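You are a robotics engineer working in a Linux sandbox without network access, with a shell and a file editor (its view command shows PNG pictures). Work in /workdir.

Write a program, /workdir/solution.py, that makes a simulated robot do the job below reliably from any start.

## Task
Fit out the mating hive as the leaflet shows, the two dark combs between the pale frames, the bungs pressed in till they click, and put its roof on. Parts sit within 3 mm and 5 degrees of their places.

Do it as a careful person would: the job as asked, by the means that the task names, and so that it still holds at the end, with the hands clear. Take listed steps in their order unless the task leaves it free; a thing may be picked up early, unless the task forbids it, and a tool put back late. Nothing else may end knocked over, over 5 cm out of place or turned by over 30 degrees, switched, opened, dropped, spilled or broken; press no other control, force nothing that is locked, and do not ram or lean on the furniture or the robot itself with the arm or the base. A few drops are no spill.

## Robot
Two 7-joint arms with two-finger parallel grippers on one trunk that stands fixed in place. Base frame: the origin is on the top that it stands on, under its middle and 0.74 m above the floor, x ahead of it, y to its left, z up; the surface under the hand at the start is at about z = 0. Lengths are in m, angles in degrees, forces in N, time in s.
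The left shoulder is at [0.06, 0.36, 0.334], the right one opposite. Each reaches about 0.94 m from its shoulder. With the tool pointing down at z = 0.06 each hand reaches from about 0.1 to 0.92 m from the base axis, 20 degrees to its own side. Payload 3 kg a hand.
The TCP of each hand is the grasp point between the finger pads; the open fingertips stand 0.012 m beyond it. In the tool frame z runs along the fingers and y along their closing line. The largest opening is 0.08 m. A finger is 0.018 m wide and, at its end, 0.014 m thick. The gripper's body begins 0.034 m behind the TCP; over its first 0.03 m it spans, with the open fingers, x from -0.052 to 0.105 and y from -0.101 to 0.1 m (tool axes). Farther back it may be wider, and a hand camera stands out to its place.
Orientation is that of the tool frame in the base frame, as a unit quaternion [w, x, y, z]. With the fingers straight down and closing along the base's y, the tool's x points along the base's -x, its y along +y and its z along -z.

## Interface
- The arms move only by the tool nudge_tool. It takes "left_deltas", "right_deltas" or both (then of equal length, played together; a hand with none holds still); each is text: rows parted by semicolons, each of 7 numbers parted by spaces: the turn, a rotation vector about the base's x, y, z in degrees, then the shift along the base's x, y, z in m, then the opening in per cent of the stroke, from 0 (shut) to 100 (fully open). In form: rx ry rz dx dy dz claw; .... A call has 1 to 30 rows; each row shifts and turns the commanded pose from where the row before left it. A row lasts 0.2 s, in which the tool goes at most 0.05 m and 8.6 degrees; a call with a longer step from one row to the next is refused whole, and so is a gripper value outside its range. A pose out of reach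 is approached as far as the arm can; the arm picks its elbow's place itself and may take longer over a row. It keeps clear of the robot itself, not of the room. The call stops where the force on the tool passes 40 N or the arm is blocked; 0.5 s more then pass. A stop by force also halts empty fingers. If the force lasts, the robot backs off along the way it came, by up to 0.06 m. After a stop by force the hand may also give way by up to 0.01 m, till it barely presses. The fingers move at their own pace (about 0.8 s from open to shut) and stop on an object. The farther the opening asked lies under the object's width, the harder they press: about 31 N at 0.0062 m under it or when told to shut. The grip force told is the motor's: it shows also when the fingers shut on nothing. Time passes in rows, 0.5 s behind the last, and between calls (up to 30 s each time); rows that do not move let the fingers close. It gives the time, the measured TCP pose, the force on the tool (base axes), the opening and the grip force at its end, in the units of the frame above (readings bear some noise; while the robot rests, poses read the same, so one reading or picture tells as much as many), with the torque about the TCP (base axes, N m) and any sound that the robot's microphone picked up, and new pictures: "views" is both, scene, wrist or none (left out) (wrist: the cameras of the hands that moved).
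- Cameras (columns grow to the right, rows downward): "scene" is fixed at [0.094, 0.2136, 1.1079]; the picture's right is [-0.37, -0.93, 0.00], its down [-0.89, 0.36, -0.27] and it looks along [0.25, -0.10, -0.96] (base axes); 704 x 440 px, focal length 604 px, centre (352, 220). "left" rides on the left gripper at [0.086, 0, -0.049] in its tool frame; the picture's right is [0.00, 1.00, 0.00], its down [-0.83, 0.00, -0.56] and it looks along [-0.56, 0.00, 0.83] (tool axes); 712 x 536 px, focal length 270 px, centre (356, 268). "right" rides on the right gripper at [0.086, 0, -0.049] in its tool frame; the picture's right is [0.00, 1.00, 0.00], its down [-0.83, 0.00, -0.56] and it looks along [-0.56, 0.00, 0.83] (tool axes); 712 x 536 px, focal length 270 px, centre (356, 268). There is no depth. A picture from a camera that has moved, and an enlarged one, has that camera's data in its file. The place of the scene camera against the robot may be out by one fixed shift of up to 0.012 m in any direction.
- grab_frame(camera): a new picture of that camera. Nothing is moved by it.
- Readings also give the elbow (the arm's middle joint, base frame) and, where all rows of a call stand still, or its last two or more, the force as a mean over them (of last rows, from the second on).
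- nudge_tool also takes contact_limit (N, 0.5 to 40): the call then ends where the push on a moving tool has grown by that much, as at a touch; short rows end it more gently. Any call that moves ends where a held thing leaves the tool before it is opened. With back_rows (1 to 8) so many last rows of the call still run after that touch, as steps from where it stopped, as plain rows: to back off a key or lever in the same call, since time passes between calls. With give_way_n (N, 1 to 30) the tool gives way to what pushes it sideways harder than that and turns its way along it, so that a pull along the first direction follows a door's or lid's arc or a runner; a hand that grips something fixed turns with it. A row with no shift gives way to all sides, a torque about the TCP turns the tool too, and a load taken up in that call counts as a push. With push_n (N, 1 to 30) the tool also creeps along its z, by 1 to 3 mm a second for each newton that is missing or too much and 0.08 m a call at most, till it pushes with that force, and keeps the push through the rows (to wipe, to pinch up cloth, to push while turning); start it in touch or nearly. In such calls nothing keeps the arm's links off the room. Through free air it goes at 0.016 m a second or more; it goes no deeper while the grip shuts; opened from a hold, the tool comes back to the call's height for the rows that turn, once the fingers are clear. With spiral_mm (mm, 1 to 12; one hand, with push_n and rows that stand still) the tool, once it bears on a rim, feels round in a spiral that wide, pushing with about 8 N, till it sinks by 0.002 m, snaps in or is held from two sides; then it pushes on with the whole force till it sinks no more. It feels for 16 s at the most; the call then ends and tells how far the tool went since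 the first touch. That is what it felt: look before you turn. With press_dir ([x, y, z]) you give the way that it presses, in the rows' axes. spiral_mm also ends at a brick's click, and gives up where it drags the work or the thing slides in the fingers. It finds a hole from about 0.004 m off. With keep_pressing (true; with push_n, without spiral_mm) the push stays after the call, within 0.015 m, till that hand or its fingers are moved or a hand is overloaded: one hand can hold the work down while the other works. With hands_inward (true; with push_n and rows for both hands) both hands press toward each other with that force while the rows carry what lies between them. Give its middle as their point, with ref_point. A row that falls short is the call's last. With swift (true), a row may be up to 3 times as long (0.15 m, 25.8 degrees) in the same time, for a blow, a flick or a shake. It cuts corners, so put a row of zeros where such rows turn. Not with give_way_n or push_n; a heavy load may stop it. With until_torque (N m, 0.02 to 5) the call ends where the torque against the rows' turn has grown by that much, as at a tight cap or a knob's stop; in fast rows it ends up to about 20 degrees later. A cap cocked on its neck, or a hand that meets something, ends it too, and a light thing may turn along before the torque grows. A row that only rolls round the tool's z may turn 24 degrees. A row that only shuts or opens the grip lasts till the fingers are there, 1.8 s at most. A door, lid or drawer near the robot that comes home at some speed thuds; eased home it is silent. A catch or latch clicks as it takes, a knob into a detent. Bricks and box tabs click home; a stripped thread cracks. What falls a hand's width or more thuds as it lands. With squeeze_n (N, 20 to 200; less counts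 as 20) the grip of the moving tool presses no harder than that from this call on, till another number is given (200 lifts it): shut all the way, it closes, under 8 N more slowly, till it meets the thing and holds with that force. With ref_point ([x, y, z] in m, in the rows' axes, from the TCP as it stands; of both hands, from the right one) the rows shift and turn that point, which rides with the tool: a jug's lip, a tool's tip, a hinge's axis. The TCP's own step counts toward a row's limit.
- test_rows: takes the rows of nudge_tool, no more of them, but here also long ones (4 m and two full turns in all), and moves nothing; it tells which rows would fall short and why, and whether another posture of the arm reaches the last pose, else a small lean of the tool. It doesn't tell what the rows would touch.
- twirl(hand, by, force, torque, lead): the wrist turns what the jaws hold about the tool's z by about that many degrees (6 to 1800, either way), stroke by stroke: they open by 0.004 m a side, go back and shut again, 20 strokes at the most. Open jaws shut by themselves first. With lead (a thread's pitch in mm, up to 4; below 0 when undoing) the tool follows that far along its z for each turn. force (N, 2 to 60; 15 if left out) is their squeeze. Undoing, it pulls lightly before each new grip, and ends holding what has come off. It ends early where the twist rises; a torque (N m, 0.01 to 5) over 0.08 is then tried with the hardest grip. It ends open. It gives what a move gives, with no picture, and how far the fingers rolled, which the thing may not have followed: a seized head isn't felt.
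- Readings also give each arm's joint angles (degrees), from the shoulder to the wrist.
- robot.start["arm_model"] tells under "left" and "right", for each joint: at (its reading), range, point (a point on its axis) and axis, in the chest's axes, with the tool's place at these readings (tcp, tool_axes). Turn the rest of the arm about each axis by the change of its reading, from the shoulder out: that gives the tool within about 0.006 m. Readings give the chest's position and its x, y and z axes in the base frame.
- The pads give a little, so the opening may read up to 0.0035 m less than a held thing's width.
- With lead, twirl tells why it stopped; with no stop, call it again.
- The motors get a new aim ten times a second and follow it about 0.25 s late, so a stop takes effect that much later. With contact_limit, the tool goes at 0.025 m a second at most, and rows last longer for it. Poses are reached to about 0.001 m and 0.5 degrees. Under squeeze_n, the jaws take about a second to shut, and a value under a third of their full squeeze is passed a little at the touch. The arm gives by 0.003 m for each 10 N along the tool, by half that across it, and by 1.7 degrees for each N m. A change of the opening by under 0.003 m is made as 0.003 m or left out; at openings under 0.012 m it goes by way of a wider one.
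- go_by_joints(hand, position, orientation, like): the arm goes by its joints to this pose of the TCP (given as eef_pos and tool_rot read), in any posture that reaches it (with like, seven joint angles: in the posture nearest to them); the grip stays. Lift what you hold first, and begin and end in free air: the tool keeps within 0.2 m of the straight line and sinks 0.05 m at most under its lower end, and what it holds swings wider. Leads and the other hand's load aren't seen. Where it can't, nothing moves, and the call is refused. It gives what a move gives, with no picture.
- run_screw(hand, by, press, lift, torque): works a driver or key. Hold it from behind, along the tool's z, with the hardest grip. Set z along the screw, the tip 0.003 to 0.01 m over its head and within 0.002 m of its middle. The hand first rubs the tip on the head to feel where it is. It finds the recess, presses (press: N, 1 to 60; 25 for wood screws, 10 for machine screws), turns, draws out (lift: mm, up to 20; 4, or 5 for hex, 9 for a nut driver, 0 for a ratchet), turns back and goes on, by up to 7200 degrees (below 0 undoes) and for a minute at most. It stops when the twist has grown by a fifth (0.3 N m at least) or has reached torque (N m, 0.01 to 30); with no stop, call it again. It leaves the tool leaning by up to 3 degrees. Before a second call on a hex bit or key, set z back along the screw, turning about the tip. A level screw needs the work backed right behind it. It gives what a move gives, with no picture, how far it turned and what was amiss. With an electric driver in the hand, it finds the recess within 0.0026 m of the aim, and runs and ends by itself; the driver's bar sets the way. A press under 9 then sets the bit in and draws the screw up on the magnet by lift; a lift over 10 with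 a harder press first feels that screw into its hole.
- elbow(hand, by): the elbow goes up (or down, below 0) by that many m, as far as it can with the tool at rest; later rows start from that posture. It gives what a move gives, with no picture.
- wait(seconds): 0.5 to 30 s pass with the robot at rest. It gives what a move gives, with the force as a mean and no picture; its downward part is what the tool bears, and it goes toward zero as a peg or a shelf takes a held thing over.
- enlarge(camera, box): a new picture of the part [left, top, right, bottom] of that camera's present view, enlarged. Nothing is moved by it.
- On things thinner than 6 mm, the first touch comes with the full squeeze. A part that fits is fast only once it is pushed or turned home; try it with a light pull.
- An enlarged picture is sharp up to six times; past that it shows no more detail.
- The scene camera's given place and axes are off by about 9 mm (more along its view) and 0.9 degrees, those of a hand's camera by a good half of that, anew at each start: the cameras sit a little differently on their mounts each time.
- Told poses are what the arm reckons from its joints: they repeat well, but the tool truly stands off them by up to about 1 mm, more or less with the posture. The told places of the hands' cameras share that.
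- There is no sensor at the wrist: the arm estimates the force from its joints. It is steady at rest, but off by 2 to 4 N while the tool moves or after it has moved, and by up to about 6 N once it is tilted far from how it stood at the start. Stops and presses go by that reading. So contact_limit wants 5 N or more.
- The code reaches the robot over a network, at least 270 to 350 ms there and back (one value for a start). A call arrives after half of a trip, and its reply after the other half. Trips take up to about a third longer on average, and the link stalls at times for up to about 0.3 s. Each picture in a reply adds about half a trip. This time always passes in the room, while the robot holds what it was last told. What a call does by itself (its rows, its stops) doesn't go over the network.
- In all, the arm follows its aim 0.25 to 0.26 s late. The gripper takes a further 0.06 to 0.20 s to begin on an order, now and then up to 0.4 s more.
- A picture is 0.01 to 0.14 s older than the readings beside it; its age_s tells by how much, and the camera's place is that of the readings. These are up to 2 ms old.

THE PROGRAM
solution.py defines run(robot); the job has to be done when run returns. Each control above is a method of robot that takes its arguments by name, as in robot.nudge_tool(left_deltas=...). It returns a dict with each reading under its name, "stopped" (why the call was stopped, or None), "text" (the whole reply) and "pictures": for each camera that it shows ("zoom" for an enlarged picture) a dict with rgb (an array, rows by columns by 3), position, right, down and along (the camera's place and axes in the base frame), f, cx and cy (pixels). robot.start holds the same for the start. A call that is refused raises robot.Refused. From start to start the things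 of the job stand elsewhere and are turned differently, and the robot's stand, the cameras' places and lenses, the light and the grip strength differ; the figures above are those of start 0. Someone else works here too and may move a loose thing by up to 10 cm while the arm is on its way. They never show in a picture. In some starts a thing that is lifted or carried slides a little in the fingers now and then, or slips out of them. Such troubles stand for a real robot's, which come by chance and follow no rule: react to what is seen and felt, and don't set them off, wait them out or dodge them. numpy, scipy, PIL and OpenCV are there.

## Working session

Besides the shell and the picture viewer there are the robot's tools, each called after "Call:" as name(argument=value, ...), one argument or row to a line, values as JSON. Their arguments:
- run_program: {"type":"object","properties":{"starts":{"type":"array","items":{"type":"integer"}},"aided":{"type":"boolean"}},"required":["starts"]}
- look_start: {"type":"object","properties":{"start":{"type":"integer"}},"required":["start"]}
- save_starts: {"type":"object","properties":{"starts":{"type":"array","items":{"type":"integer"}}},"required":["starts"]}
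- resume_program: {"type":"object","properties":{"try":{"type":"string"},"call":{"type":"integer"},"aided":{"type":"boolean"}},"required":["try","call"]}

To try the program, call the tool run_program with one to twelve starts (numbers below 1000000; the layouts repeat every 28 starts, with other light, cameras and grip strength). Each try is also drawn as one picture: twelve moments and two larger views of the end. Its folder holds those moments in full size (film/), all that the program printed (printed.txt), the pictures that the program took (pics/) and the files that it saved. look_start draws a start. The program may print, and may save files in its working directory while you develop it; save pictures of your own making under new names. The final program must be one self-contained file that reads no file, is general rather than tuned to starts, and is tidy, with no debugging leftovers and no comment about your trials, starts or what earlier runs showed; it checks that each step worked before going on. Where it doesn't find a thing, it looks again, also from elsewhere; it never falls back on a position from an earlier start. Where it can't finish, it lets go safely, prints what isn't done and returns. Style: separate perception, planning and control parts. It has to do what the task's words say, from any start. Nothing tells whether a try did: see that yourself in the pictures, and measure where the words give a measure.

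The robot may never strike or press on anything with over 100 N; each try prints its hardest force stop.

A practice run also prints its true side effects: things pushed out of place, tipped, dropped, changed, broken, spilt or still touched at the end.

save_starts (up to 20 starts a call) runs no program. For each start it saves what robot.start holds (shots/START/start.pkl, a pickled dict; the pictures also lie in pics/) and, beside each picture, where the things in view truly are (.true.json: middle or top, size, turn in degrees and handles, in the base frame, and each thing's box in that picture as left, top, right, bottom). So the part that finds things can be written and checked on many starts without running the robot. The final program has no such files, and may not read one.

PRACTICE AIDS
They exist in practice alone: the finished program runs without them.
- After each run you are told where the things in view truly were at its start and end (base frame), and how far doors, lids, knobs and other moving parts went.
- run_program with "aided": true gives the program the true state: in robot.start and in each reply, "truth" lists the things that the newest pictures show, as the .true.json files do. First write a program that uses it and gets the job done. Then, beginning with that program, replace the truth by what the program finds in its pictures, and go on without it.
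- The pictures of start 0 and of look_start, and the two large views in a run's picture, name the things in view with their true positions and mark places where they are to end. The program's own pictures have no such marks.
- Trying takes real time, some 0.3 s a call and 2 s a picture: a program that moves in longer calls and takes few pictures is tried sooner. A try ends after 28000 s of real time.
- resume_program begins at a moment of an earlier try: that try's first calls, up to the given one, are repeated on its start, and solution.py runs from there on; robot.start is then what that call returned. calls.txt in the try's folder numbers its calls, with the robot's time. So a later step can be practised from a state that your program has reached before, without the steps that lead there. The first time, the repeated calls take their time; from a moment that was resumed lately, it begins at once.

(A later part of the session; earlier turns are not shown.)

View /tmp/m.jpg

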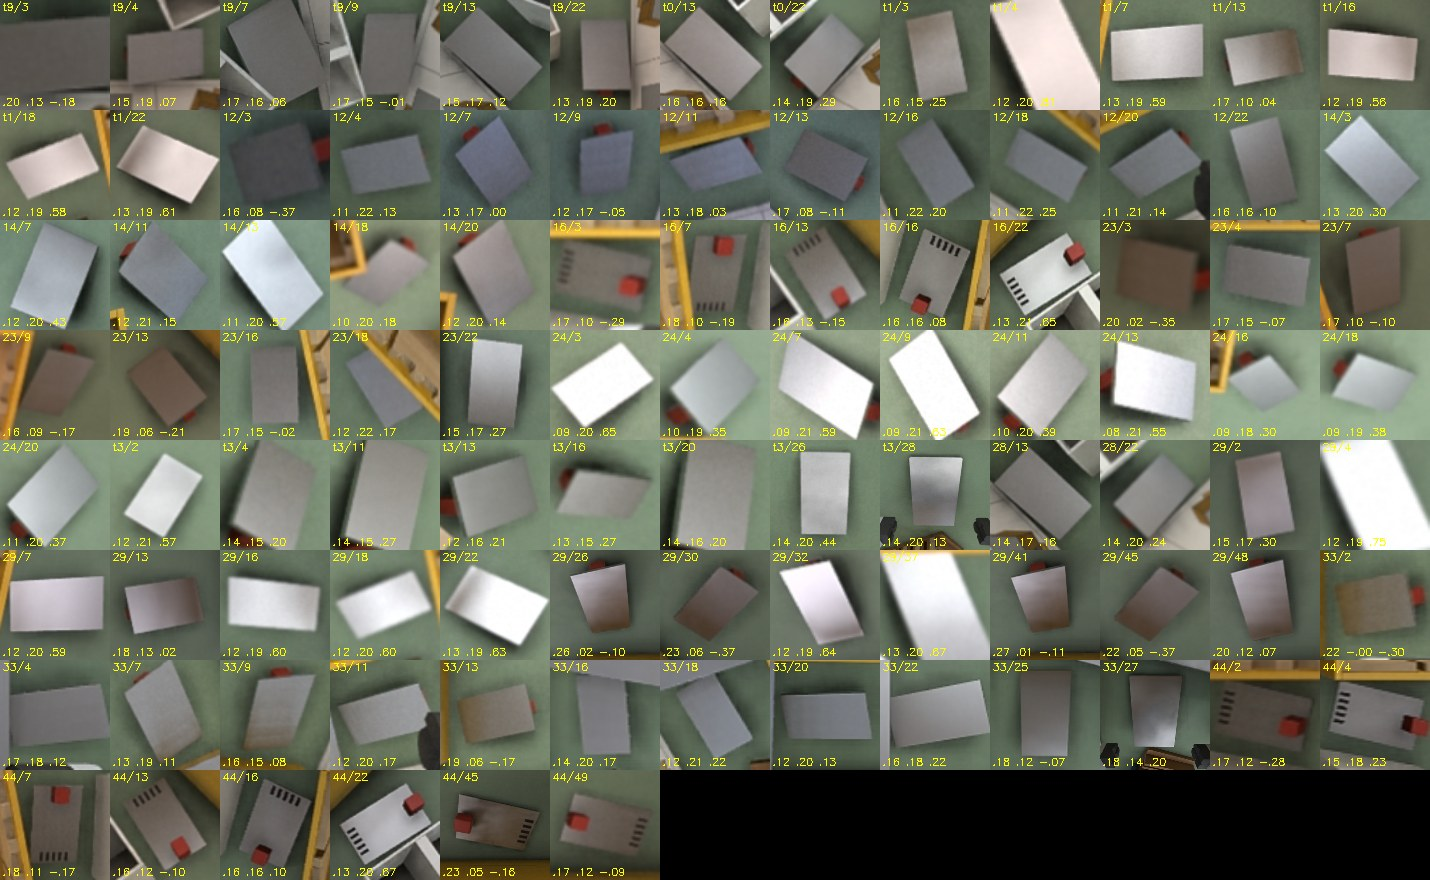

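```bash
cd /workdir; wc -l src/*.py; cat src/a_geometry.py src/b_things.py
```

```text
  187 src/a_geometry.py
  362 src/b_things.py
  277 src/c_vision.py
  156 src/d_detect.py
  110 src/e_arm.py
  418 src/f_planner.py
  155 src/g_control.py
  355 src/h_job.py
 2020 total
"""Fit out the mating hive in the leaflet's order.

The file has five parts: geometry, the things of the job, perception, planning and control.
Poses are 4 x 4 matrices in the base frame; lengths are in m and angles in degrees.
"""
import heapq
import itertools
from contextlib import contextmanager
from dataclasses import dataclass, field, replace
from functools import lru_cache

import cv2
import numpy as np
from scipy.optimize import least_squares
from scipy.spatial.transform import Rotation

MM = 0.001
HANDS = ("left", "right")


class Trouble(Exception):
    """A step did not work as planned."""


# =====================================================================================
# Geometry
# =====================================================================================

def shift(x=0.0, y=0.0, z=0.0):
    pose = np.eye(4)
    pose[:3, 3] = x, y, z
    return pose


def turn(axis, degrees):
    pose = np.eye(4)
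    pose[:3, :3] = Rotation.from_euler(axis, degrees, degrees=True).as_matrix()
    return pose


def about(axis, angles):
    """Rotation matrices about y or z for an array of angles in rad."""
    cos, sin, matrices = np.cos(angles), np.sin(angles), np.zeros(np.shape(angles) + (3, 3))
    i, j, k = (2, 0, 1) if axis == "y" else (0, 1, 2)
    matrices[..., i, i], matrices[..., j, j], matrices[..., k, k] = cos, cos, 1
    matrices[..., j, i], matrices[..., i, j] = sin, -sin
    return matrices


def from_twist(twist):
    """The pose of a shift (m) and a rotation vector (rad)."""
    pose = shift(*twist[:3])
    pose[:3, :3] = Rotation.from_rotvec(twist[3:]).as_matrix()
    return pose


def inverse(pose):
    result = np.eye(4)
    result[:3, :3] = pose[:3, :3].T
    result[:3, 3] = -pose[:3, :3].T @ pose[:3, 3]
    return result


def apply(pose, points):
    return np.asarray(points, float) @ pose[:3, :3].T + pose[:3, 3]


def unit(vectors):
    return vectors / np.maximum(np.linalg.norm(vectors, axis=-1, keepdims=True), 1e-12)


def rotation_between(start, end):
    """The rotation vector (degrees, base axes) that turns one pose into another."""
    return Rotation.from_matrix(end[:3, :3] @ start[:3, :3].T).as_rotvec(degrees=True)


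def gap(start, end):
    """Distance and angle between two poses."""
    return np.linalg.norm(end[:3, 3] - start[:3, 3]), np.linalg.norm(rotation_between(start, end))


def blend(start, end, share):
    pose = from_twist(np.r_[0, 0, 0, np.radians(rotation_between(start, end)) * share]) @ start
    pose[:3, 3] = start[:3, 3] + share * (end[:3, 3] - start[:3, 3])
    return pose


def line(start, end, step=0.02, angle=10.0):
    """Poses along the straight way, the start left out."""
    distance, degrees = gap(start, end)
    count = max(1, int(np.ceil(max(distance / step, degrees / angle))))
    return [blend(start, end, i / count) for i in range(1, count + 1)]


def raised(pose, height):
    return shift(z=height) @ pose


def heading(vector):
    return np.degrees(np.arctan2(vector[1], vector[0]))


def wrap(degrees):
    return (degrees + 180.0) % 360.0 - 180.0


class Boxes:
    """A set of oriented boxes."""

    def __init__(self, centres, axes, halves):
        self.centres, self.axes, self.halves = centres, axes, halves

    @classmethod
    def of(cls, spans):
        """From rows of x0, x1, y0, y1, z0, z1 in mm."""
        spans = np.sort(np.array(spans, float).reshape(-1, 3, 2), axis=2) * MM
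        return cls(spans.mean(2), np.tile(np.eye(3), (len(spans), 1, 1)), np.ptp(spans, axis=2) / 2)

    @classmethod
    def join(cls, sets):
        sets = [cls.of([])] + list(sets)
        return cls(*(np.concatenate([getattr(s, name) for s in sets]) for name in ("centres", "axes", "halves")))

    def at(self, pose):
        return Boxes(apply(pose, self.centres), pose[:3, :3] @ self.axes, self.halves)

    def along(self, poses):
        """A copy at each of several poses."""
        poses = np.asarray(poses)
        centres = self.centres @ poses[:, :3, :3].transpose(0, 2, 1) + poses[:, None, :3, 3]
        axes = poses[:, None, :3, :3] @ self.axes
        return Boxes(centres.reshape(-1, 3), axes.reshape(-1, 3, 3), np.tile(self.halves, (len(poses), 1)))

    def corners(self):
        signs = np.array(list(itertools.product((-1, 1), repeat=3)))
        offsets = np.einsum("bij,bsj->bsi", self.axes, self.halves[:, None] * signs)
        return (self.centres[:, None] + offsets).reshape(-1, 3)

    def local(self, points):
        return ((points - self.centres[:, None]) @ self.axes).transpose(1, 0, 2)

    def distance(self, points):
        """Signed distance from each point to the nearest box."""
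        excess = np.abs(self.local(points)) - self.halves
        distances = np.linalg.norm(np.maximum(excess, 0), axis=2) + np.minimum(excess.max(2), 0)
        return distances.min(1, initial=np.inf)

    def hide(self, eye, points):
        """Which points lie behind a box as seen from the eye."""
        origin = self.local(eye[None])
        ray = self.local(points) - origin
        ray[np.abs(ray) < 1e-9] = 1e-9
        one, two = (-self.halves - origin) / ray, (self.halves - origin) / ray
        enter, leave = np.minimum(one, two).max(2), np.maximum(one, two).min(2)
        return ((enter < leave) & (enter > 0) & (enter < 1)).any(1)

    def ranges(self, eye, rays):
        """How far unit rays go from the eye before they meet a box."""
        ranges = np.full(len(rays), np.inf)
        for centre, axes, half in zip(self.centres, self.axes, self.halves):
            toward = centre - eye
            near = np.nonzero(rays @ toward > np.sqrt(max(toward @ toward - half @ half, 0)))[0]
            one, two = ((toward @ axes + sign * half) / (rays[near] @ axes + 1e-12) for sign in (-1, 1))
            enter, leave = np.minimum(one, two).max(1), np.maximum(one, two).min(1)
            ranges[near] = np.minimum(ranges[near], np.where((enter < leave) & (enter > 0), enter, np.inf))
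        return ranges

    def grown(self, margin):
        return Boxes(self.centres, self.axes, self.halves + margin)

    def clearance(self, other, enough=0.03):
        """The gap to another set by separating axes; negative where they overlap."""
        offsets = other.centres[None] - self.centres[:, None]
        reach = [np.einsum("bij,bj->bi", np.abs(s.axes), s.halves) for s in (self, other)]
        mine, theirs = np.nonzero((np.abs(offsets) - reach[0][:, None] - reach[1][None]).max(2) < enough)
        if not len(mine):
            return enough
        a, b = self.axes[mine].transpose(0, 2, 1), other.axes[theirs].transpose(0, 2, 1)
        crossed = np.cross(a[:, :, None], b[:, None]).reshape(-1, 9, 3)
        crossed = np.where(np.linalg.norm(crossed, axis=2, keepdims=True) < 1e-6, a[:, :1], crossed)
        axes = unit(np.concatenate([a, b, crossed], axis=1))
        apart = np.abs(axes @ offsets[mine, theirs][..., None])
        apart -= np.abs(axes @ self.axes[mine]) @ self.halves[mine][..., None]
        apart -= np.abs(axes @ other.axes[theirs]) @ other.halves[theirs][..., None]
        return min(enough, apart.max(axis=(1, 2)).min())


# =====================================================================================
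# The things of the job
# =====================================================================================
# Every shape is drawn in mm as it stands in the finished hive: origin under its middle,
# x toward the hive's back, y along the hive, z up.

def both_sides(material, *span, axis):
    mirrored = list(span)
    mirrored[2 * axis:2 * axis + 2] = -span[2 * axis + 1], -span[2 * axis]
    return [(material, *span), (material, *mirrored)]


def walls(material, x, y, thickness, bottom, top):
    return (both_sides(material, x - thickness, x, -y, y, bottom, top, axis=0)
            + both_sides(material, thickness - x, x - thickness, y - thickness, y, bottom, top, axis=1))


def spread(low, high, step):
    count = max(1, int(round((high - low) / step)))
    return low + (np.arange(count) + 0.5) * (high - low) / count


def columns(rows):
    return [np.array(column) for column in zip(*rows)]


@dataclass
class Resting:
    """One way in which a shape lies on the table, with coloured points that then show and one at its middle."""
    pose: np.ndarray
    points: np.ndarray
    normals: np.ndarray
    materials: np.ndarray
    mark: np.ndarray
    mark_material: str


class Shape:
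    """Boxes with materials, and the points on their edges and faces that a camera can check."""

    def __init__(self, blocks, labels=(), step=5, symmetry=2):
        self.boxes = self.screens = self.bulk = Boxes.of([block[1:] for block in blocks])
        self.step, self.material, self.symmetry = step * MM, blocks[0][0], symmetry
        main = Boxes.of([block[1:] for block in blocks if block[0] == self.material]).corners()
        self.extent = main.min(0), main.max(0)
        self.edges, self.faces = [], []
        for index, block in enumerate(blocks):
            self._add_block(block[0], self.boxes.centres[index], self.boxes.halves[index])
        for material, *span in labels:
            self._add_label(material, Boxes.of([span]))
        self.middle = np.mean(self.extent, axis=0)

    def _free(self, points):
        return self.boxes.distance(points) > 0

    def _add_block(self, material, centre, half):
        axes = np.eye(3)
        for k in range(3):
            i, j = (k + 1) % 3, (k + 2) % 3
            for a, b in itertools.product((-1, 1), repeat=2):
                one, two = a * axes[i], b * axes[j]
                points = centre + (one + two) * half + np.outer(spread(-half[k], half[k], self.step), axes[k])
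                convex = np.all([self._free(points + 1e-4 * d) for d in (one + two, one - two, two - one)], axis=0)
                self.edges += [(p, axes[k], one, two, material, True) for p in points[convex]]
            grid = np.array([u * axes[i] + v * axes[j] for u in spread(-half[i], half[i], 2 * self.step)
                             for v in spread(-half[j], half[j], 2 * self.step)])
            for normal in (axes[k], -axes[k]):
                points = centre + normal * half + grid
                self.faces += [(p, normal, material) for p in points[self._free(points + 1e-4 * normal)]]

    def _add_label(self, material, label):
        centre, half, axes = label.centres[0], label.halves[0], np.eye(3)
        self.faces = [(p, n, material if label.distance(p[None])[0] < 1e-4 else m) for p, n, m in self.faces]
        for k in (0, 1):
            for side in (axes[1 - k], -axes[1 - k]):
                for along in spread(-half[k], half[k], self.step):
                    rim = unit(axes[2] + 0.01 * side)
                    self.edges.append((centre + side * half + along * axes[k], axes[k], axes[2], rim, material, True))

    def add_ring(self, material, y, z, radius, up=1, outward=1):
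        """The round edge of a disc (outward 1) or of a hole (outward -1)."""
        for angle in spread(0, 2 * np.pi, 0.2):
            radial = np.array([np.cos(angle), np.sin(angle), 0])
            self.edges.append((np.array([0, y, z]) * MM + radial * radius * MM, np.cross([0, 0, 1], radial),
                               np.array([0, 0, up]), outward * radial, material, True))

    def add_cylinder(self, material, radius, bottom, top):
        self.add_ring(material, 0, bottom, radius, up=-1)
        self.add_ring(material, 0, top, radius - 0.5)
        angles = np.linspace(0, 2 * np.pi, 25)
        radials = np.stack([np.cos(angles), np.sin(angles), 0 * angles], axis=1)
        up = np.array([0.0, 0.0, 1.0])
        for one, two in zip(radials, radials[1:]):
            radial = unit(one + two)
            for z in spread(bottom, top, 2.5):
                self.edges.append(((radial * radius + up * z) * MM, up, one, two, material, False))
            self.faces += [((radial * radius + up * (bottom + top) / 2) * MM, radial, material),
                           ((radial * radius * 0.7 + up * top) * MM, up, material),
                           ((radial * radius * 0.7 + up * bottom) * MM, -up, material)]

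    def _surround(self):
        """Points just outside the outline, each with the normals of the two faces that meet there."""
        half, axes, rows = np.ptp(self.extent, axis=0) / 2, np.eye(3), []
        for k, a, b in itertools.product(range(3), (-1, 1), (-1, 1)):
            one, two = a * axes[(k + 1) % 3], b * axes[(k + 2) % 3]
            rows += [(self.middle + (one + two) * (half + max(4 * MM, 0.06 * half.max())) + along * axes[k], one, two)
                     for along in spread(-half[k], half[k], half.max() / 2)]
        return columns(rows)

    def _resting(self, pose, sides, focus):
        points, normals, materials = columns(self.faces)
        up = pose[2, :3]
        top = (normals @ up > 0.5) & ~self.screens.hide(self.middle + 100 * up, points + MM * normals)
        outer = (np.abs(normals @ up) < 0.5) & (((points - self.middle) * normals).sum(1) > 0)
        groups = [top & (materials == material) for material in sorted(set(materials[top]))]
        groups += [outer & (materials == self.material)] * sides
        random = np.random.default_rng(0)
        chosen = np.concatenate([random.choice(np.nonzero(group)[0], 24 if self.material in materials[group] else 10)
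                                 for group in groups])
        mark = np.argmin(np.linalg.norm(np.cross(points - self.middle - np.array(focus) * MM, up), axis=1) + ~top)
        return Resting(pose, points[chosen], normals[chosen], materials[chosen], points[mark], materials[mark])

    def finish(self, rests=(np.eye(4),), sides=False, focus=(0, 0, 0)):
        """Rests are the ways in which it can lie; with sides, its walls show better than its top."""
        self.edges, self.surround = columns(self.edges), self._surround()
        self.rests = [self._resting(pose, sides, focus) for pose in rests]
        return self

    def resting(self, pose):
        return max(self.rests, key=lambda rest: rest.pose[2, :3] @ pose[2, :3])


HIVE_RIM = 137
GROOVE = -42
NOTCHES = (-16, 20, 56, 92)
HOLES = (-75, 75)
IN_RACK = [shift(z=8 * MM)]


def hive_shape():
    blocks = walls("yellow", 82, 127, 6, 0, HIVE_RIM) + [("yellow", -76, 76, -121, 121, 0, 12)]
    blocks += both_sides("liner", -68, 68, 113, 121, 12, 125, axis=1)
    blocks += both_sides("liner", 68, 76, -121, GROOVE - 3.5, 12, 125, axis=0)
    blocks += both_sides("liner", 68, 76, GROOVE + 3.5, 121, 12, 114, axis=0)
    starts = [GROOVE + 3.5] + [y + 11 for y in NOTCHES]
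    for start, end in zip(starts, [y - 11 for y in NOTCHES] + [121]):
        blocks += both_sides("liner", 68, 76, start, end, 114, 125, axis=0)
    blocks += [("yellow", -117, -82, -50, 50, 6, 12)]
    blocks += both_sides("metal", -87, -82, 30.5, 38, 12, 70.5, axis=1)
    blocks += both_sides("metal", -90, -87, 23, 38, 12, 70.5, axis=1)
    return Shape(blocks, step=6, symmetry=1).finish(sides=True)


def frame_shape(label, wax):
    blocks = [("pale", -75, 75, -10, 10, 90, 100), ("liner", -55, 55, -7, 7, 0, 7), (wax, -55, 55, -3, 3, 7, 90)]
    blocks += both_sides("liner", 55, 61.5, -7, 7, 0, 90, axis=0)
    return Shape(blocks, [(label, -20, 20, -7, 7, 100, 100)], step=4).finish(IN_RACK)


def crown_shape():
    shape = Shape([("pine", -75, 75, -120, 120, 0, 6), ("cork", -7, 7, -35, 35, 6, 26)], step=6)
    for y in HOLES:
        shape.add_ring("pine", y, 6, 12.5, outward=-1)
        shape.faces = [face for face in shape.faces if np.hypot(face[0][0], face[0][1] - y * MM) > 14 * MM]
    return shape.finish()


def bung_shape():
    shape = Shape([("cork", -17, 17, -17, 17, 7, 23), ("cork", -12, 12, -12, 12, 0, 7)], symmetry=12)
    shape.edges, shape.faces = [], []
    shape.screens = shape.bulk = Boxes.of([(-12, 12, -12, 12, 8, 22.5)])
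    shape.add_cylinder("cork", 17, 7, 23)
    return shape.finish()


def roof_shape():
    blocks = [("metal", -91, 91, -136, 136, 42, 44), ("cork", -8, 8, -45, 45, 44, 64)]
    return Shape(blocks + walls("yellow", 90, 135, 6, 0, 42), step=7).finish()


def rack_shape():
    blocks = [("brown", -60, 60, -125, 125, 0, 8)]
    for y, half in ((-100, 3.5), (-60, 4), (-20, 8), (20, 8), (60, 8), (100, 8)):
        blocks += [("brown", -60, 60, y + side * half, y + side * (half + 7), 8, 28) for side in (-1, 1)]
    return Shape(blocks, step=10, symmetry=1).finish(focus=(0, -110, 0))


def leaflet_shape():
    """A card that leans back from its foot line; only its margins are plain paper."""
    shape = Shape([("paper", -3, 0, -210, 210, 0, 315)], step=12, symmetry=1)
    shape.faces = [face for face in shape.faces if abs(face[0][1]) > 0.19 or face[0][2] < 0.02]
    return shape.finish([turn("y", 33)])


def gate_shape():
    """It lies tilted on its knob, or flat with the knob up."""
    rests = [shift(z=1.9 * MM) @ turn("y", -75.9), shift(z=2 * MM) @ turn("y", 90)]
    blocks = [("metal", -2, 2, -30, 30, 0, 100), ("red", -21.7, -2, -9, 9, 78.5, 98.5)]
    return Shape(blocks, step=3, symmetry=1).finish(rests)


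def feeder_shape():
    blocks = walls("white", 66.5, 31.5, 3, 0, 105)
    blocks += [("white", -63.5, 63.5, -28.5, 28.5, 0, 3), ("white", -6, 6, -28.5, 28.5, 85, 105)]
    shape = Shape(blocks, step=4)
    shape.bulk = Boxes.of([(-66.5, 66.5, -31.5, 31.5, 0, 105)])
    return shape.finish(sides=True)


HIVE = hive_shape()
GATE = gate_shape()
EXCLUDER = Shape([("blue", -75, 75, -3, 3, 0, 112)], step=4).finish(IN_RACK, sides=True)
FEEDER = feeder_shape()
COMB = frame_shape("red", "brown")
FOUNDATION = frame_shape("white", "yellow")
CROWN = crown_shape()
BUNG = bung_shape()
ROOF = roof_shape()
RACK = rack_shape()
LEAFLET = leaflet_shape()


PALM = Boxes.of([(-23, 23, -103, 103, -60, -34), (-33, 33, -105, 105, -125, -60), (-54, 0, -20, 20, -85, -40),
                 (72, 114, -16, 16, -80, -36), (30, 90, -8, 8, -100, -60), (-47, 47, -47, 47, -200, -100)])


@lru_cache(64)
def finger_boxes(opening):
    inner = opening / MM / 2
    blocks = (both_sides("", -9, 9, inner, inner + 14, -5, 12, axis=1)
              + both_sides("", -10, 10, inner + 6, inner + 20, -14, -5, axis=1)
              + both_sides("", -11, 11, inner + 6, inner + 27, -34, -14, axis=1))
    return Boxes.of([block[1:] for block in blocks])


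@lru_cache(64)
def hand_boxes(opening):
    """Fingers, body, camera and wrist in the tool frame."""
    return Boxes.join([finger_boxes(opening), PALM])


@dataclass
class Hold:
    """A place to pinch a thing, in its own frame and in mm."""
    point: tuple
    axis: float  # heading of the closing line
    width: float
    depth: float  # how far the fingertips reach below the point
    spare: float  # opening beyond the width on the way in
    cost: float = 0.0
    fits: bool = True  # whether there is room for these fingers in the hive


@dataclass(eq=False)
class Thing:
    name: str
    shape: Shape
    holds: list = ()
    seat: np.ndarray = None  # its place in the hive's frame
    stops: tuple = ()  # heights over the seat (mm) just before it enters something narrow
    pads: list = ()  # points on its top (mm) by which the fingertips can slide it over the table
    finger_floor: float = 0.0  # the height in the hive (mm) under which there is no room for the fingers beside it
    pose: np.ndarray = None  # None while it is in a hand or isn't found

    @property
    def boxes(self):
        return self.shape.boxes.at(self.pose)

    @property
    def middle(self):
        return apply(self.pose, self.shape.middle)

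    @property
    def stands_alone(self):
        """Whether it can stand on the bare table as it does in the hive."""
        return self.shape in (FEEDER, CROWN, BUNG, ROOF)

    @contextmanager
    def imagined_at(self, pose):
        present, self.pose = self.pose, pose
        try:
            yield
        finally:
            self.pose = present


KNOB = Hold((-14, 0, 98.5), 90, 18, 17, 22)


def job_parts():
    """The parts in the leaflet's order."""
    def seat(x, y, z):
        return shift(x * MM, y * MM, z * MM)

    edges = [Hold((0, 0, z), 90, 60, 12, spare, cost=abs(z - 50) / 30 + (20 - spare) / 8)
             for z in (50, 35, 65, 20) for spare in (20, 10)]
    sheet = [Hold((0, 0, 112), 90, 6, depth, 14, cost=(20 - depth) / 8) for depth in (20, 16)]
    bar = [Hold((0, 0, 105), 0, 12, depth, 20, cost=(20 - depth) / 8) for depth in (20, 16)]
    bar += [Hold((x, 0, 105), 90, 63, 22, 16, cost=1 + abs(x) / 30, fits=False) for x in (0, -30, 30)]
    top_bar = [Hold((0, 0, 100), 90, 20, 12, 6), Hold((0, 0, 100), 90, 20, 7, 4, cost=3)]
    head = [Hold((0, 0, 23), axis, 34, 13.5, 16) for axis in range(0, 180, 30)]
    corners = [(x, y, 6) for x in (-45, 45) for y in (0, -85, 85)]
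    return [Thing("gate", GATE, edges, seat(-84.5, 0, 12), (66,), pads=[(0, 0, z) for z in (50, 70, 30)]),
            Thing("excluder", EXCLUDER, sheet, seat(0, GROOVE, 12), (131,)),
            Thing("feeder", FEEDER, bar, seat(0, -79, 12), (131,)),
            Thing("first comb", COMB, top_bar, seat(0, NOTCHES[1], 24), (123, 27)),
            Thing("second comb", COMB, top_bar, seat(0, NOTCHES[2], 24), (123, 27)),
            Thing("first pale frame", FOUNDATION, top_bar, seat(0, NOTCHES[0], 24), (123, 28), finger_floor=126),
            Thing("second pale frame", FOUNDATION, top_bar, seat(0, NOTCHES[3], 24), (123, 28), finger_floor=126),
            Thing("crown board", CROWN, [Hold((0, 0, 26), 0, 14, 17, 24)], seat(0, 0, 125), (22,),
                  pads=[(0, 0, 26)] + corners),
            Thing("first bung", BUNG, head, seat(0, HOLES[0], 124), (25,)),
            Thing("second bung", BUNG, head, seat(0, HOLES[1], 124), (25,)),
            Thing("roof", ROOF, [Hold((0, 0, 64), 0, 16, 17, 24)], seat(0, 0, 121), (40,), pads=[(0, 0, 64)])]


class Scene:
    """Where the things are, as far as they have been seen."""

    TABLE = Boxes.of([(-400, 1400, -1400, 1400, -100, 0)])
    POST = Boxes.join([Boxes.of([(-100, 60, -55, 55, 0, 80), (-100, 90, -30, 30, 80, 130)]),
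                       Boxes.of([(-25, 25, -22, 22, 0, 1000)]).at(shift(-0.005, 0, 0.12) @ turn("y", -10))])
    FEET = Boxes.of([(-100, 135, y - 60, y + 60, 0, 140) for y in (-360, 360)]
                    + [(-100, 90, y - 95, y + 95, 0, 50) for y in (-360, 360)])
    UNSEEN = Boxes.of([(150, 900, -800, 800, 0, 170), (620, 900, -800, 800, 0, 270)])
    WALLS = Boxes.of([(-900, 900, -1100, -880, 0, 1200), (500, 700, -1000, 1000, 0, 250)])

    def __init__(self):
        self.hive, self.rack, self.leaflet = Thing("hive", HIVE), Thing("rack", RACK), Thing("leaflet", LEAFLET)
        self.parts = job_parts()
        self.gate, self.excluder, self.feeder, *frames, self.crown, first_bung, second_bung, self.roof = self.parts
        self.things = [self.hive, self.leaflet, self.roof, self.excluder, *frames, self.rack, self.crown, self.feeder,
                       first_bung, second_bung, self.gate]  # the plainest first, since they hide the others
        self.fitted = []
        self.centre = None  # where the hive stood at first, in the middle of the table

    def work_area(self):
        return (0.08, self.centre[1] - 0.68), (self.centre[0] + 0.47, self.centre[1] + 0.68)

    def set_pose(self, thing, pose):
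        """The hive takes the parts in it along."""
        for part in self.fitted if thing is self.hive and pose is not None else ():
            part.pose = pose @ part.seat
        thing.pose = pose

    def known(self, without=()):
        return [thing for thing in self.things if thing.pose is not None and thing not in without]

    def obstacles(self, without=(), table=True):
        walls = self.WALLS.at(shift(0.35, 0.2) if self.centre is None else shift(*self.centre))
        fixed = [self.POST, self.FEET, walls] + [self.TABLE] * table + [self.UNSEEN] * (self.leaflet.pose is None)
        return Boxes.join(fixed + [thing.boxes for thing in self.known(without)])

    def screens(self, without=()):
        """What can hide a thing from a camera."""
        return Boxes.join(thing.shape.bulk.at(thing.pose) for thing in self.known(without))

    def seats(self, part):
        """The poses, all alike by its symmetry, in which a part sits in the hive."""
        return [self.hive.pose @ part.seat @ turn("z", angle) for angle in range(0, 360, 360 // part.shape.symmetry)]
```

```bash
cd /workdir; cat src/c_vision.py
```

```text
# =====================================================================================
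# Perception
# =====================================================================================

# Mean and spread of each material's colour: log red / green, log blue / green and log
# brightness, all taken against the table's colour.
COLOURS = {
    "yellow": ((0.42, -0.85, -0.25), (0.06, 0.2, 0.35)),
    "liner": ((0.38, -0.25, -0.3), (0.07, 0.17, 0.4)),
    "pale": ((0.26, -0.05, 0.1), (0.04, 0.07, 0.45)),
    "pine": ((0.33, -0.06, 0.15), (0.03, 0.04, 0.25)),
    "cork": ((0.39, -0.19, -0.2), (0.045, 0.055, 0.35)),
    "brown": ((0.45, -0.22, -0.8), (0.08, 0.15, 0.45)),
    "red": ((0.85, 0.0, -0.3), (0.14, 0.06, 0.45)),
    "blue": ((-0.22, 0.55, -0.4), (0.15, 0.11, 0.45)),
    "white": ((0.145, 0.14, 0.2), (0.028, 0.035, 0.45)),
    "metal": ((0.14, 0.17, 0.1), (0.03, 0.045, 0.45)),
    "paper": ((0.17, 0.14, 0.35), (0.028, 0.035, 0.3)),
}


def sample(image, pixels):
    """Bilinear values at pixel places of any array shape."""
    flat = pixels.reshape(-1, 2).astype(np.float32)
    rows = np.resize(flat, (len(flat) // 1024 + 1, 1024, 2))
    values = cv2.remap(image, rows, None, cv2.INTER_LINEAR, borderMode=cv2.BORDER_REPLICATE)
    return values.reshape((-1,) + image.shape[2:])[:len(flat)].reshape(pixels.shape[:-1] + image.shape[2:])


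def log_colours(rgb):
    logs = np.log(rgb + 4.0)
    return np.stack([logs[..., 0] - logs[..., 1], logs[..., 2] - logs[..., 1], np.log(rgb.mean(-1) + 4.0)], axis=-1)


def camera_pose(picture):
    pose = shift(*picture["position"])
    axes = np.stack([picture["right"], picture["down"], picture["along"]], axis=1)
    pose[:3, :3] = Rotation.from_matrix(axes).as_matrix()
    return pose


class Camera:
    """What is learnt about one hand's camera: its offset on the mount and its colour cast."""

    def __init__(self):
        self.offset = np.zeros(6)
        self.table_colour = None


class View:
    """One picture with its camera's place."""

    def __init__(self, picture, camera, screens):
        self.camera, self.screens = camera, screens
        self.image = cv2.GaussianBlur(picture["rgb"].astype(np.float32), (0, 0), 0.7)
        self.size = np.array(self.image.shape[1::-1])
        self.focal = picture["f"]
        self.centre = np.array([picture["cx"], picture["cy"]]) - 0.5
        self.told = camera_pose(picture)
        self.colours = log_colours(self.image)
        self.colours -= self._table_colour()
        self.maps = {}

    def _table_colour(self):
        colours = self.colours[::4, ::4].reshape(-1, 3)
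        if self.camera.table_colour is None:
            red, blue = colours[:, 0], colours[:, 1]
            greenness = -(red + blue) * (np.abs(red - blue) < 0.35) * (red < 0.05)
            self.camera.table_colour = np.median(colours[greenness >= np.percentile(greenness, 80)], axis=0)
        table = colours[np.linalg.norm((colours - self.camera.table_colour)[:, :2], axis=1) < 0.06]
        if len(table) > 0.08 * len(colours):
            self.camera.table_colour = np.median(table, axis=0)
        return self.camera.table_colour

    @property
    def pose(self):
        return self.told @ from_twist(self.camera.offset)

    @property
    def eye(self):
        return self.pose[:3, 3]

    def project(self, points, pose=None):
        local = apply(inverse(self.pose if pose is None else pose), points)
        return local[..., :2] / np.maximum(local[..., 2:], 1e-3) * self.focal + self.centre

    def within(self, pixels, margin=3):
        return ((pixels > margin) & (pixels < self.size - 1 - margin)).all(-1)

    def depth_gauge(self, screens):
        """A function that tells how far points lie before the screens and the robot; below 0 they are hidden."""
        grid = np.stack(np.meshgrid(*(np.arange(0, size + 3, 3) for size in self.size)), axis=-1)
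        rays = unit(np.dstack([(grid - self.centre) / self.focal, np.ones(grid.shape[:2])]) @ self.pose[:3, :3].T)
        ranges = Boxes.join([screens, self.screens]).ranges(self.eye, rays.reshape(-1, 3)).reshape(grid.shape[:2])

        def gauge(points, pixels):
            index = np.rint(np.clip(pixels, 0, self.size - 1) / 3).astype(int)
            lead = ranges[index[..., 1], index[..., 0]] - np.linalg.norm(points - self.eye, axis=-1)
            return np.where(self.within(pixels), lead, -1.0)
        return gauge

    def likeness(self, material):
        """A map from 0 to 1 of how well each pixel suits a material."""
        if material not in self.maps:
            mean, deviation = np.array(COLOURS[material], np.float32)
            squares = (((self.colours - mean) / deviation) ** 2).sum(-1)
            self.maps[material] = (1 / (1 + (squares / 7) ** 3)).astype(np.float32)
        return self.maps[material]

    def suits(self, pixels, materials):
        """The likeness at pixels; the first axis runs along the materials."""
        result = np.zeros(pixels.shape[:-1], np.float32)
        for material in set(materials):
            result[materials == material] = sample(self.likeness(material), pixels[materials == material])
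        return result


@dataclass
class Traces:
    """A model's visible edge points in one view, and the picture's edge strength across each."""
    view: View
    points: np.ndarray
    pixels: np.ndarray
    normals: np.ndarray
    slopes: np.ndarray
    strength: np.ndarray
    gradient: np.ndarray
    reach: int

    STEP = 0.5

    def peaks(self, expected, window):
        """For each point the offset of the best edge near the expected offset, and its strength."""
        offsets = np.arange(-self.reach, self.reach + 1) * self.STEP
        g = self.gradient
        summit = np.zeros(g.shape, bool)
        summit[:, 1:-1] = (g[:, 1:-1] > g[:, :-2]) & (g[:, 1:-1] >= g[:, 2:])
        merit = summit * self.strength * np.exp(-0.5 * ((offsets - expected[:, None]) / window) ** 2)
        rows, best = np.arange(len(g)), np.clip(merit.argmax(1), 1, g.shape[1] - 2)
        before, here, after = g[rows, best - 1], g[rows, best], g[rows, best + 1]
        refined = np.clip(0.5 * (before - after) / np.minimum(before - 2 * here + after, -1e-6), -1, 1)
        return offsets[best] + refined * self.STEP, (summit * self.strength)[rows, best]


def trace(view, shape, pose, screens, reach):
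    """Read the picture across the shape's visible edges, reach m to either side."""
    points, tangents, one, two, materials, creases = shape.edges
    rotation, eye = pose[:3, :3], view.eye
    world, one, two = apply(pose, points), one @ rotation.T, two @ rotation.T
    sight = unit(eye - world)
    facing = np.stack([(one * sight).sum(1), (two * sight).sum(1)], axis=1)
    outline = (facing > 0).sum(1) == 1
    keep = np.where(creases, facing.max(1) > 0.03, outline) & view.within(view.project(world))
    keep &= np.abs((tangents @ rotation.T * sight).sum(1)) < 0.985
    blockers = Boxes.join([shape.screens.at(pose), view.screens, screens])
    keep[keep] = ~blockers.hide(eye, (world + (one + two) * 0.3 * MM + sight * 1.5 * MM)[keep])
    if keep.sum() < 6:
        return None
    world, outward = world[keep], (one + two)[keep]
    pixels = view.project(world)
    along = unit(view.project(world + tangents[keep] @ rotation.T * 1e-4) - pixels)
    normals = along[:, ::-1] * [-1, 1]
    flat = np.abs((one * two).sum(1))[keep] > 0.999
    outward = np.where(flat[:, None], unit(two - one)[keep], outward)
    normals *= np.sign(((view.project(world + outward * 1e-4) - pixels) * normals).sum(1, keepdims=True) + 1e-12)
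    slopes = np.stack([((view.project(world + 1e-4 * d) - pixels) * normals).sum(1) / 1e-4 for d in np.eye(3)], axis=1)
    count = int(np.clip(reach * np.median(np.linalg.norm(slopes, axis=1)), 4, 70) / Traces.STEP)
    across = pixels[:, None] + np.arange(-count - 2, count + 3)[:, None] * Traces.STEP * normals[:, None]
    profile = np.mean([sample(view.image, across + side * along[:, None]) for side in (-2.0, 0.0, 2.0)], axis=0)
    gradient = np.linalg.norm(profile[:, 4:] - profile[:, :-4], axis=2)
    inside = view.suits(across[:, 2:-2] - 2.0 * normals[:, None], materials[keep])
    strength = gradient ** 2 / (gradient ** 2 + 14.0 ** 2) * (0.5 + 0.5 * inside) * view.within(across[:, 2:-2], 1)
    return Traces(view, points[keep], pixels, normals, slopes, strength, gradient, count)


@dataclass
class Fit:
    pose: np.ndarray
    support: float = 0.0
    count: int = 0
    matches: list = field(default_factory=list)
    colour: float = 0.0

    @property
    def quality(self):
        return self.support * self.colour * self.count / (self.count + 8)

    @property
    def clear(self):
        return self.count >= 20 and self.support > 0.55

    @property
    def sure(self):
        return self.support > 0.65 and self.quality > 0.33


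def search_twist(traces, jacobians, sigma):
    """The twist within about two sigma that lays the model's edges on the strongest picture edges."""
    random = np.random.default_rng(0)
    best, width = np.zeros(6), 1.0
    for _ in range(5):
        trials = best + width * sigma * random.standard_normal((500, 6))
        trials[0] = best
        scores = -0.01 * ((trials / sigma) ** 2).sum(1) * sum(len(j) for j in jacobians) / 6
        for t, jacobian in zip(traces, jacobians):
            blur = max(0.5, 0.15 * width * np.median(np.linalg.norm(jacobian * sigma, axis=1)) / t.STEP)
            strength = cv2.GaussianBlur(t.strength, (2 * int(3 * blur) + 1, 1), blur)
            index = np.clip(np.rint(trials @ jacobian.T / t.STEP).astype(int) + t.reach, 0, 2 * t.reach)
            scores += strength[np.arange(len(strength)), index].sum(1)
        best, width = trials[scores.argmax()], width * 0.5
    return best


def fit_edges(shape, pose, views, screens, frame, sigma, search=True):
    """Refine a pose. It may shift along and turn about the axes of frame by sigma (mm and degrees)."""
    sigma = np.maximum(np.r_[np.array(sigma[:3]) * MM, np.radians(sigma[3:])], 1e-6)
    radius = np.linalg.norm(apply(pose, shape.boxes.corners()) - frame[:3, 3], axis=1).max()
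    reach = 2.5 * (sigma[:3].max() + 0.6 * radius * sigma[3:].max())
    total, result = np.zeros(6), Fit(pose)
    for stage in range(0 if search else 1, 3):
        moved = frame @ from_twist(total) @ inverse(frame) @ pose
        traces = [t for t in (trace(v, shape, moved, screens, 3 * MM if stage else reach) for v in views) if t]
        if not traces:
            return Fit(moved)
        levers = [apply(moved, t.points) - apply(frame, total[:3]) for t in traces]
        jacobians = [np.hstack([t.slopes @ frame[:3, :3], np.cross(lever, t.slopes) @ frame[:3, :3]])
                     for t, lever in zip(traces, levers)]
        twist = np.zeros(6) if stage else search_twist(traces, jacobians, sigma)
        jacobian = np.vstack(jacobians)
        for window in (2.5, 1.5, 1.0):
            peaks = [t.peaks(j @ twist, window) for t, j in zip(traces, jacobians)]
            offsets, strength = (np.concatenate(column) for column in zip(*peaks))
            for _ in range(3):
                weight = strength / (1 + ((offsets - jacobian @ twist) / (0.6 * window)) ** 2) ** 2 / 2.0
                information = jacobian.T @ (jacobian * weight[:, None]) + np.diag(sigma ** -2.0)
                twist = np.linalg.solve(information, jacobian.T @ (weight * offsets) - total / sigma ** 2)
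        total = total + twist
        found = (np.abs(offsets - jacobian @ twist) < 1.3) * np.minimum(strength / 0.35, 1)
        matches = [(t.view, t.points, t.pixels + offset[:, None] * t.normals, t.normals, power)
                   for t, (offset, power) in zip(traces, peaks)]
        result = Fit(frame @ from_twist(total) @ inverse(frame) @ pose, found.mean(), len(found), matches)
    return result


def upright_frame(shape, pose):
    return shift(*apply(pose, shape.middle))


def calibrate(camera, views, hive_pose):
    """Find a camera's offset on its mount, and the hive's pose, from several views of the hive."""
    nothing = Boxes.of([])
    scales = np.r_[[5 * MM] * 3, [0.01] * 3, 0.05, 0.05, 0.7 * MM, 0.1, np.tile([0.5 * MM] * 3 + [0.0015] * 3, len(views))]
    for sigma in ((6, 6, 4, 0.6, 0.6, 1.0), (1.5, 1.5, 1.5, 0.3, 0.3, 0.3)):
        frame = upright_frame(HIVE, hive_pose)
        fits = [fit_edges(HIVE, hive_pose, [view], nothing, frame, sigma) for view in views]
        if sum(fit.support > 0.45 for fit in fits) < 3:
            raise Trouble("the hive's edges are not clear enough to align the camera")

        def unpack(values):
            values = values * scales
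            pose = shift(*hive_pose[:2, 3]) @ from_twist(np.r_[values[6:9], 0, 0, values[9]])
            return values[:6], pose @ turn("z", heading(hive_pose[:, 0])), values[10:].reshape(-1, 6)

        def residuals(values):
            offset, pose, arm_errors = unpack(values)
            rows = [values]
            for fit, arm_error in zip(fits, arm_errors):
                for view, points, pixels, normals, strength in fit.matches if fit.support > 0.45 else ():
                    inliers = np.abs(((view.project(apply(fit.pose, points)) - pixels) * normals).sum(1)) < 1.0
                    seen = view.project(apply(pose, points), view.told @ from_twist(arm_error) @ from_twist(offset))
                    rows.append(((seen - pixels) * normals).sum(1) * inliers * np.sqrt(strength))
            return np.concatenate(rows)

        camera.offset, hive_pose, _ = unpack(least_squares(residuals, np.zeros(len(scales)), method="lm").x)
    return hive_pose
```

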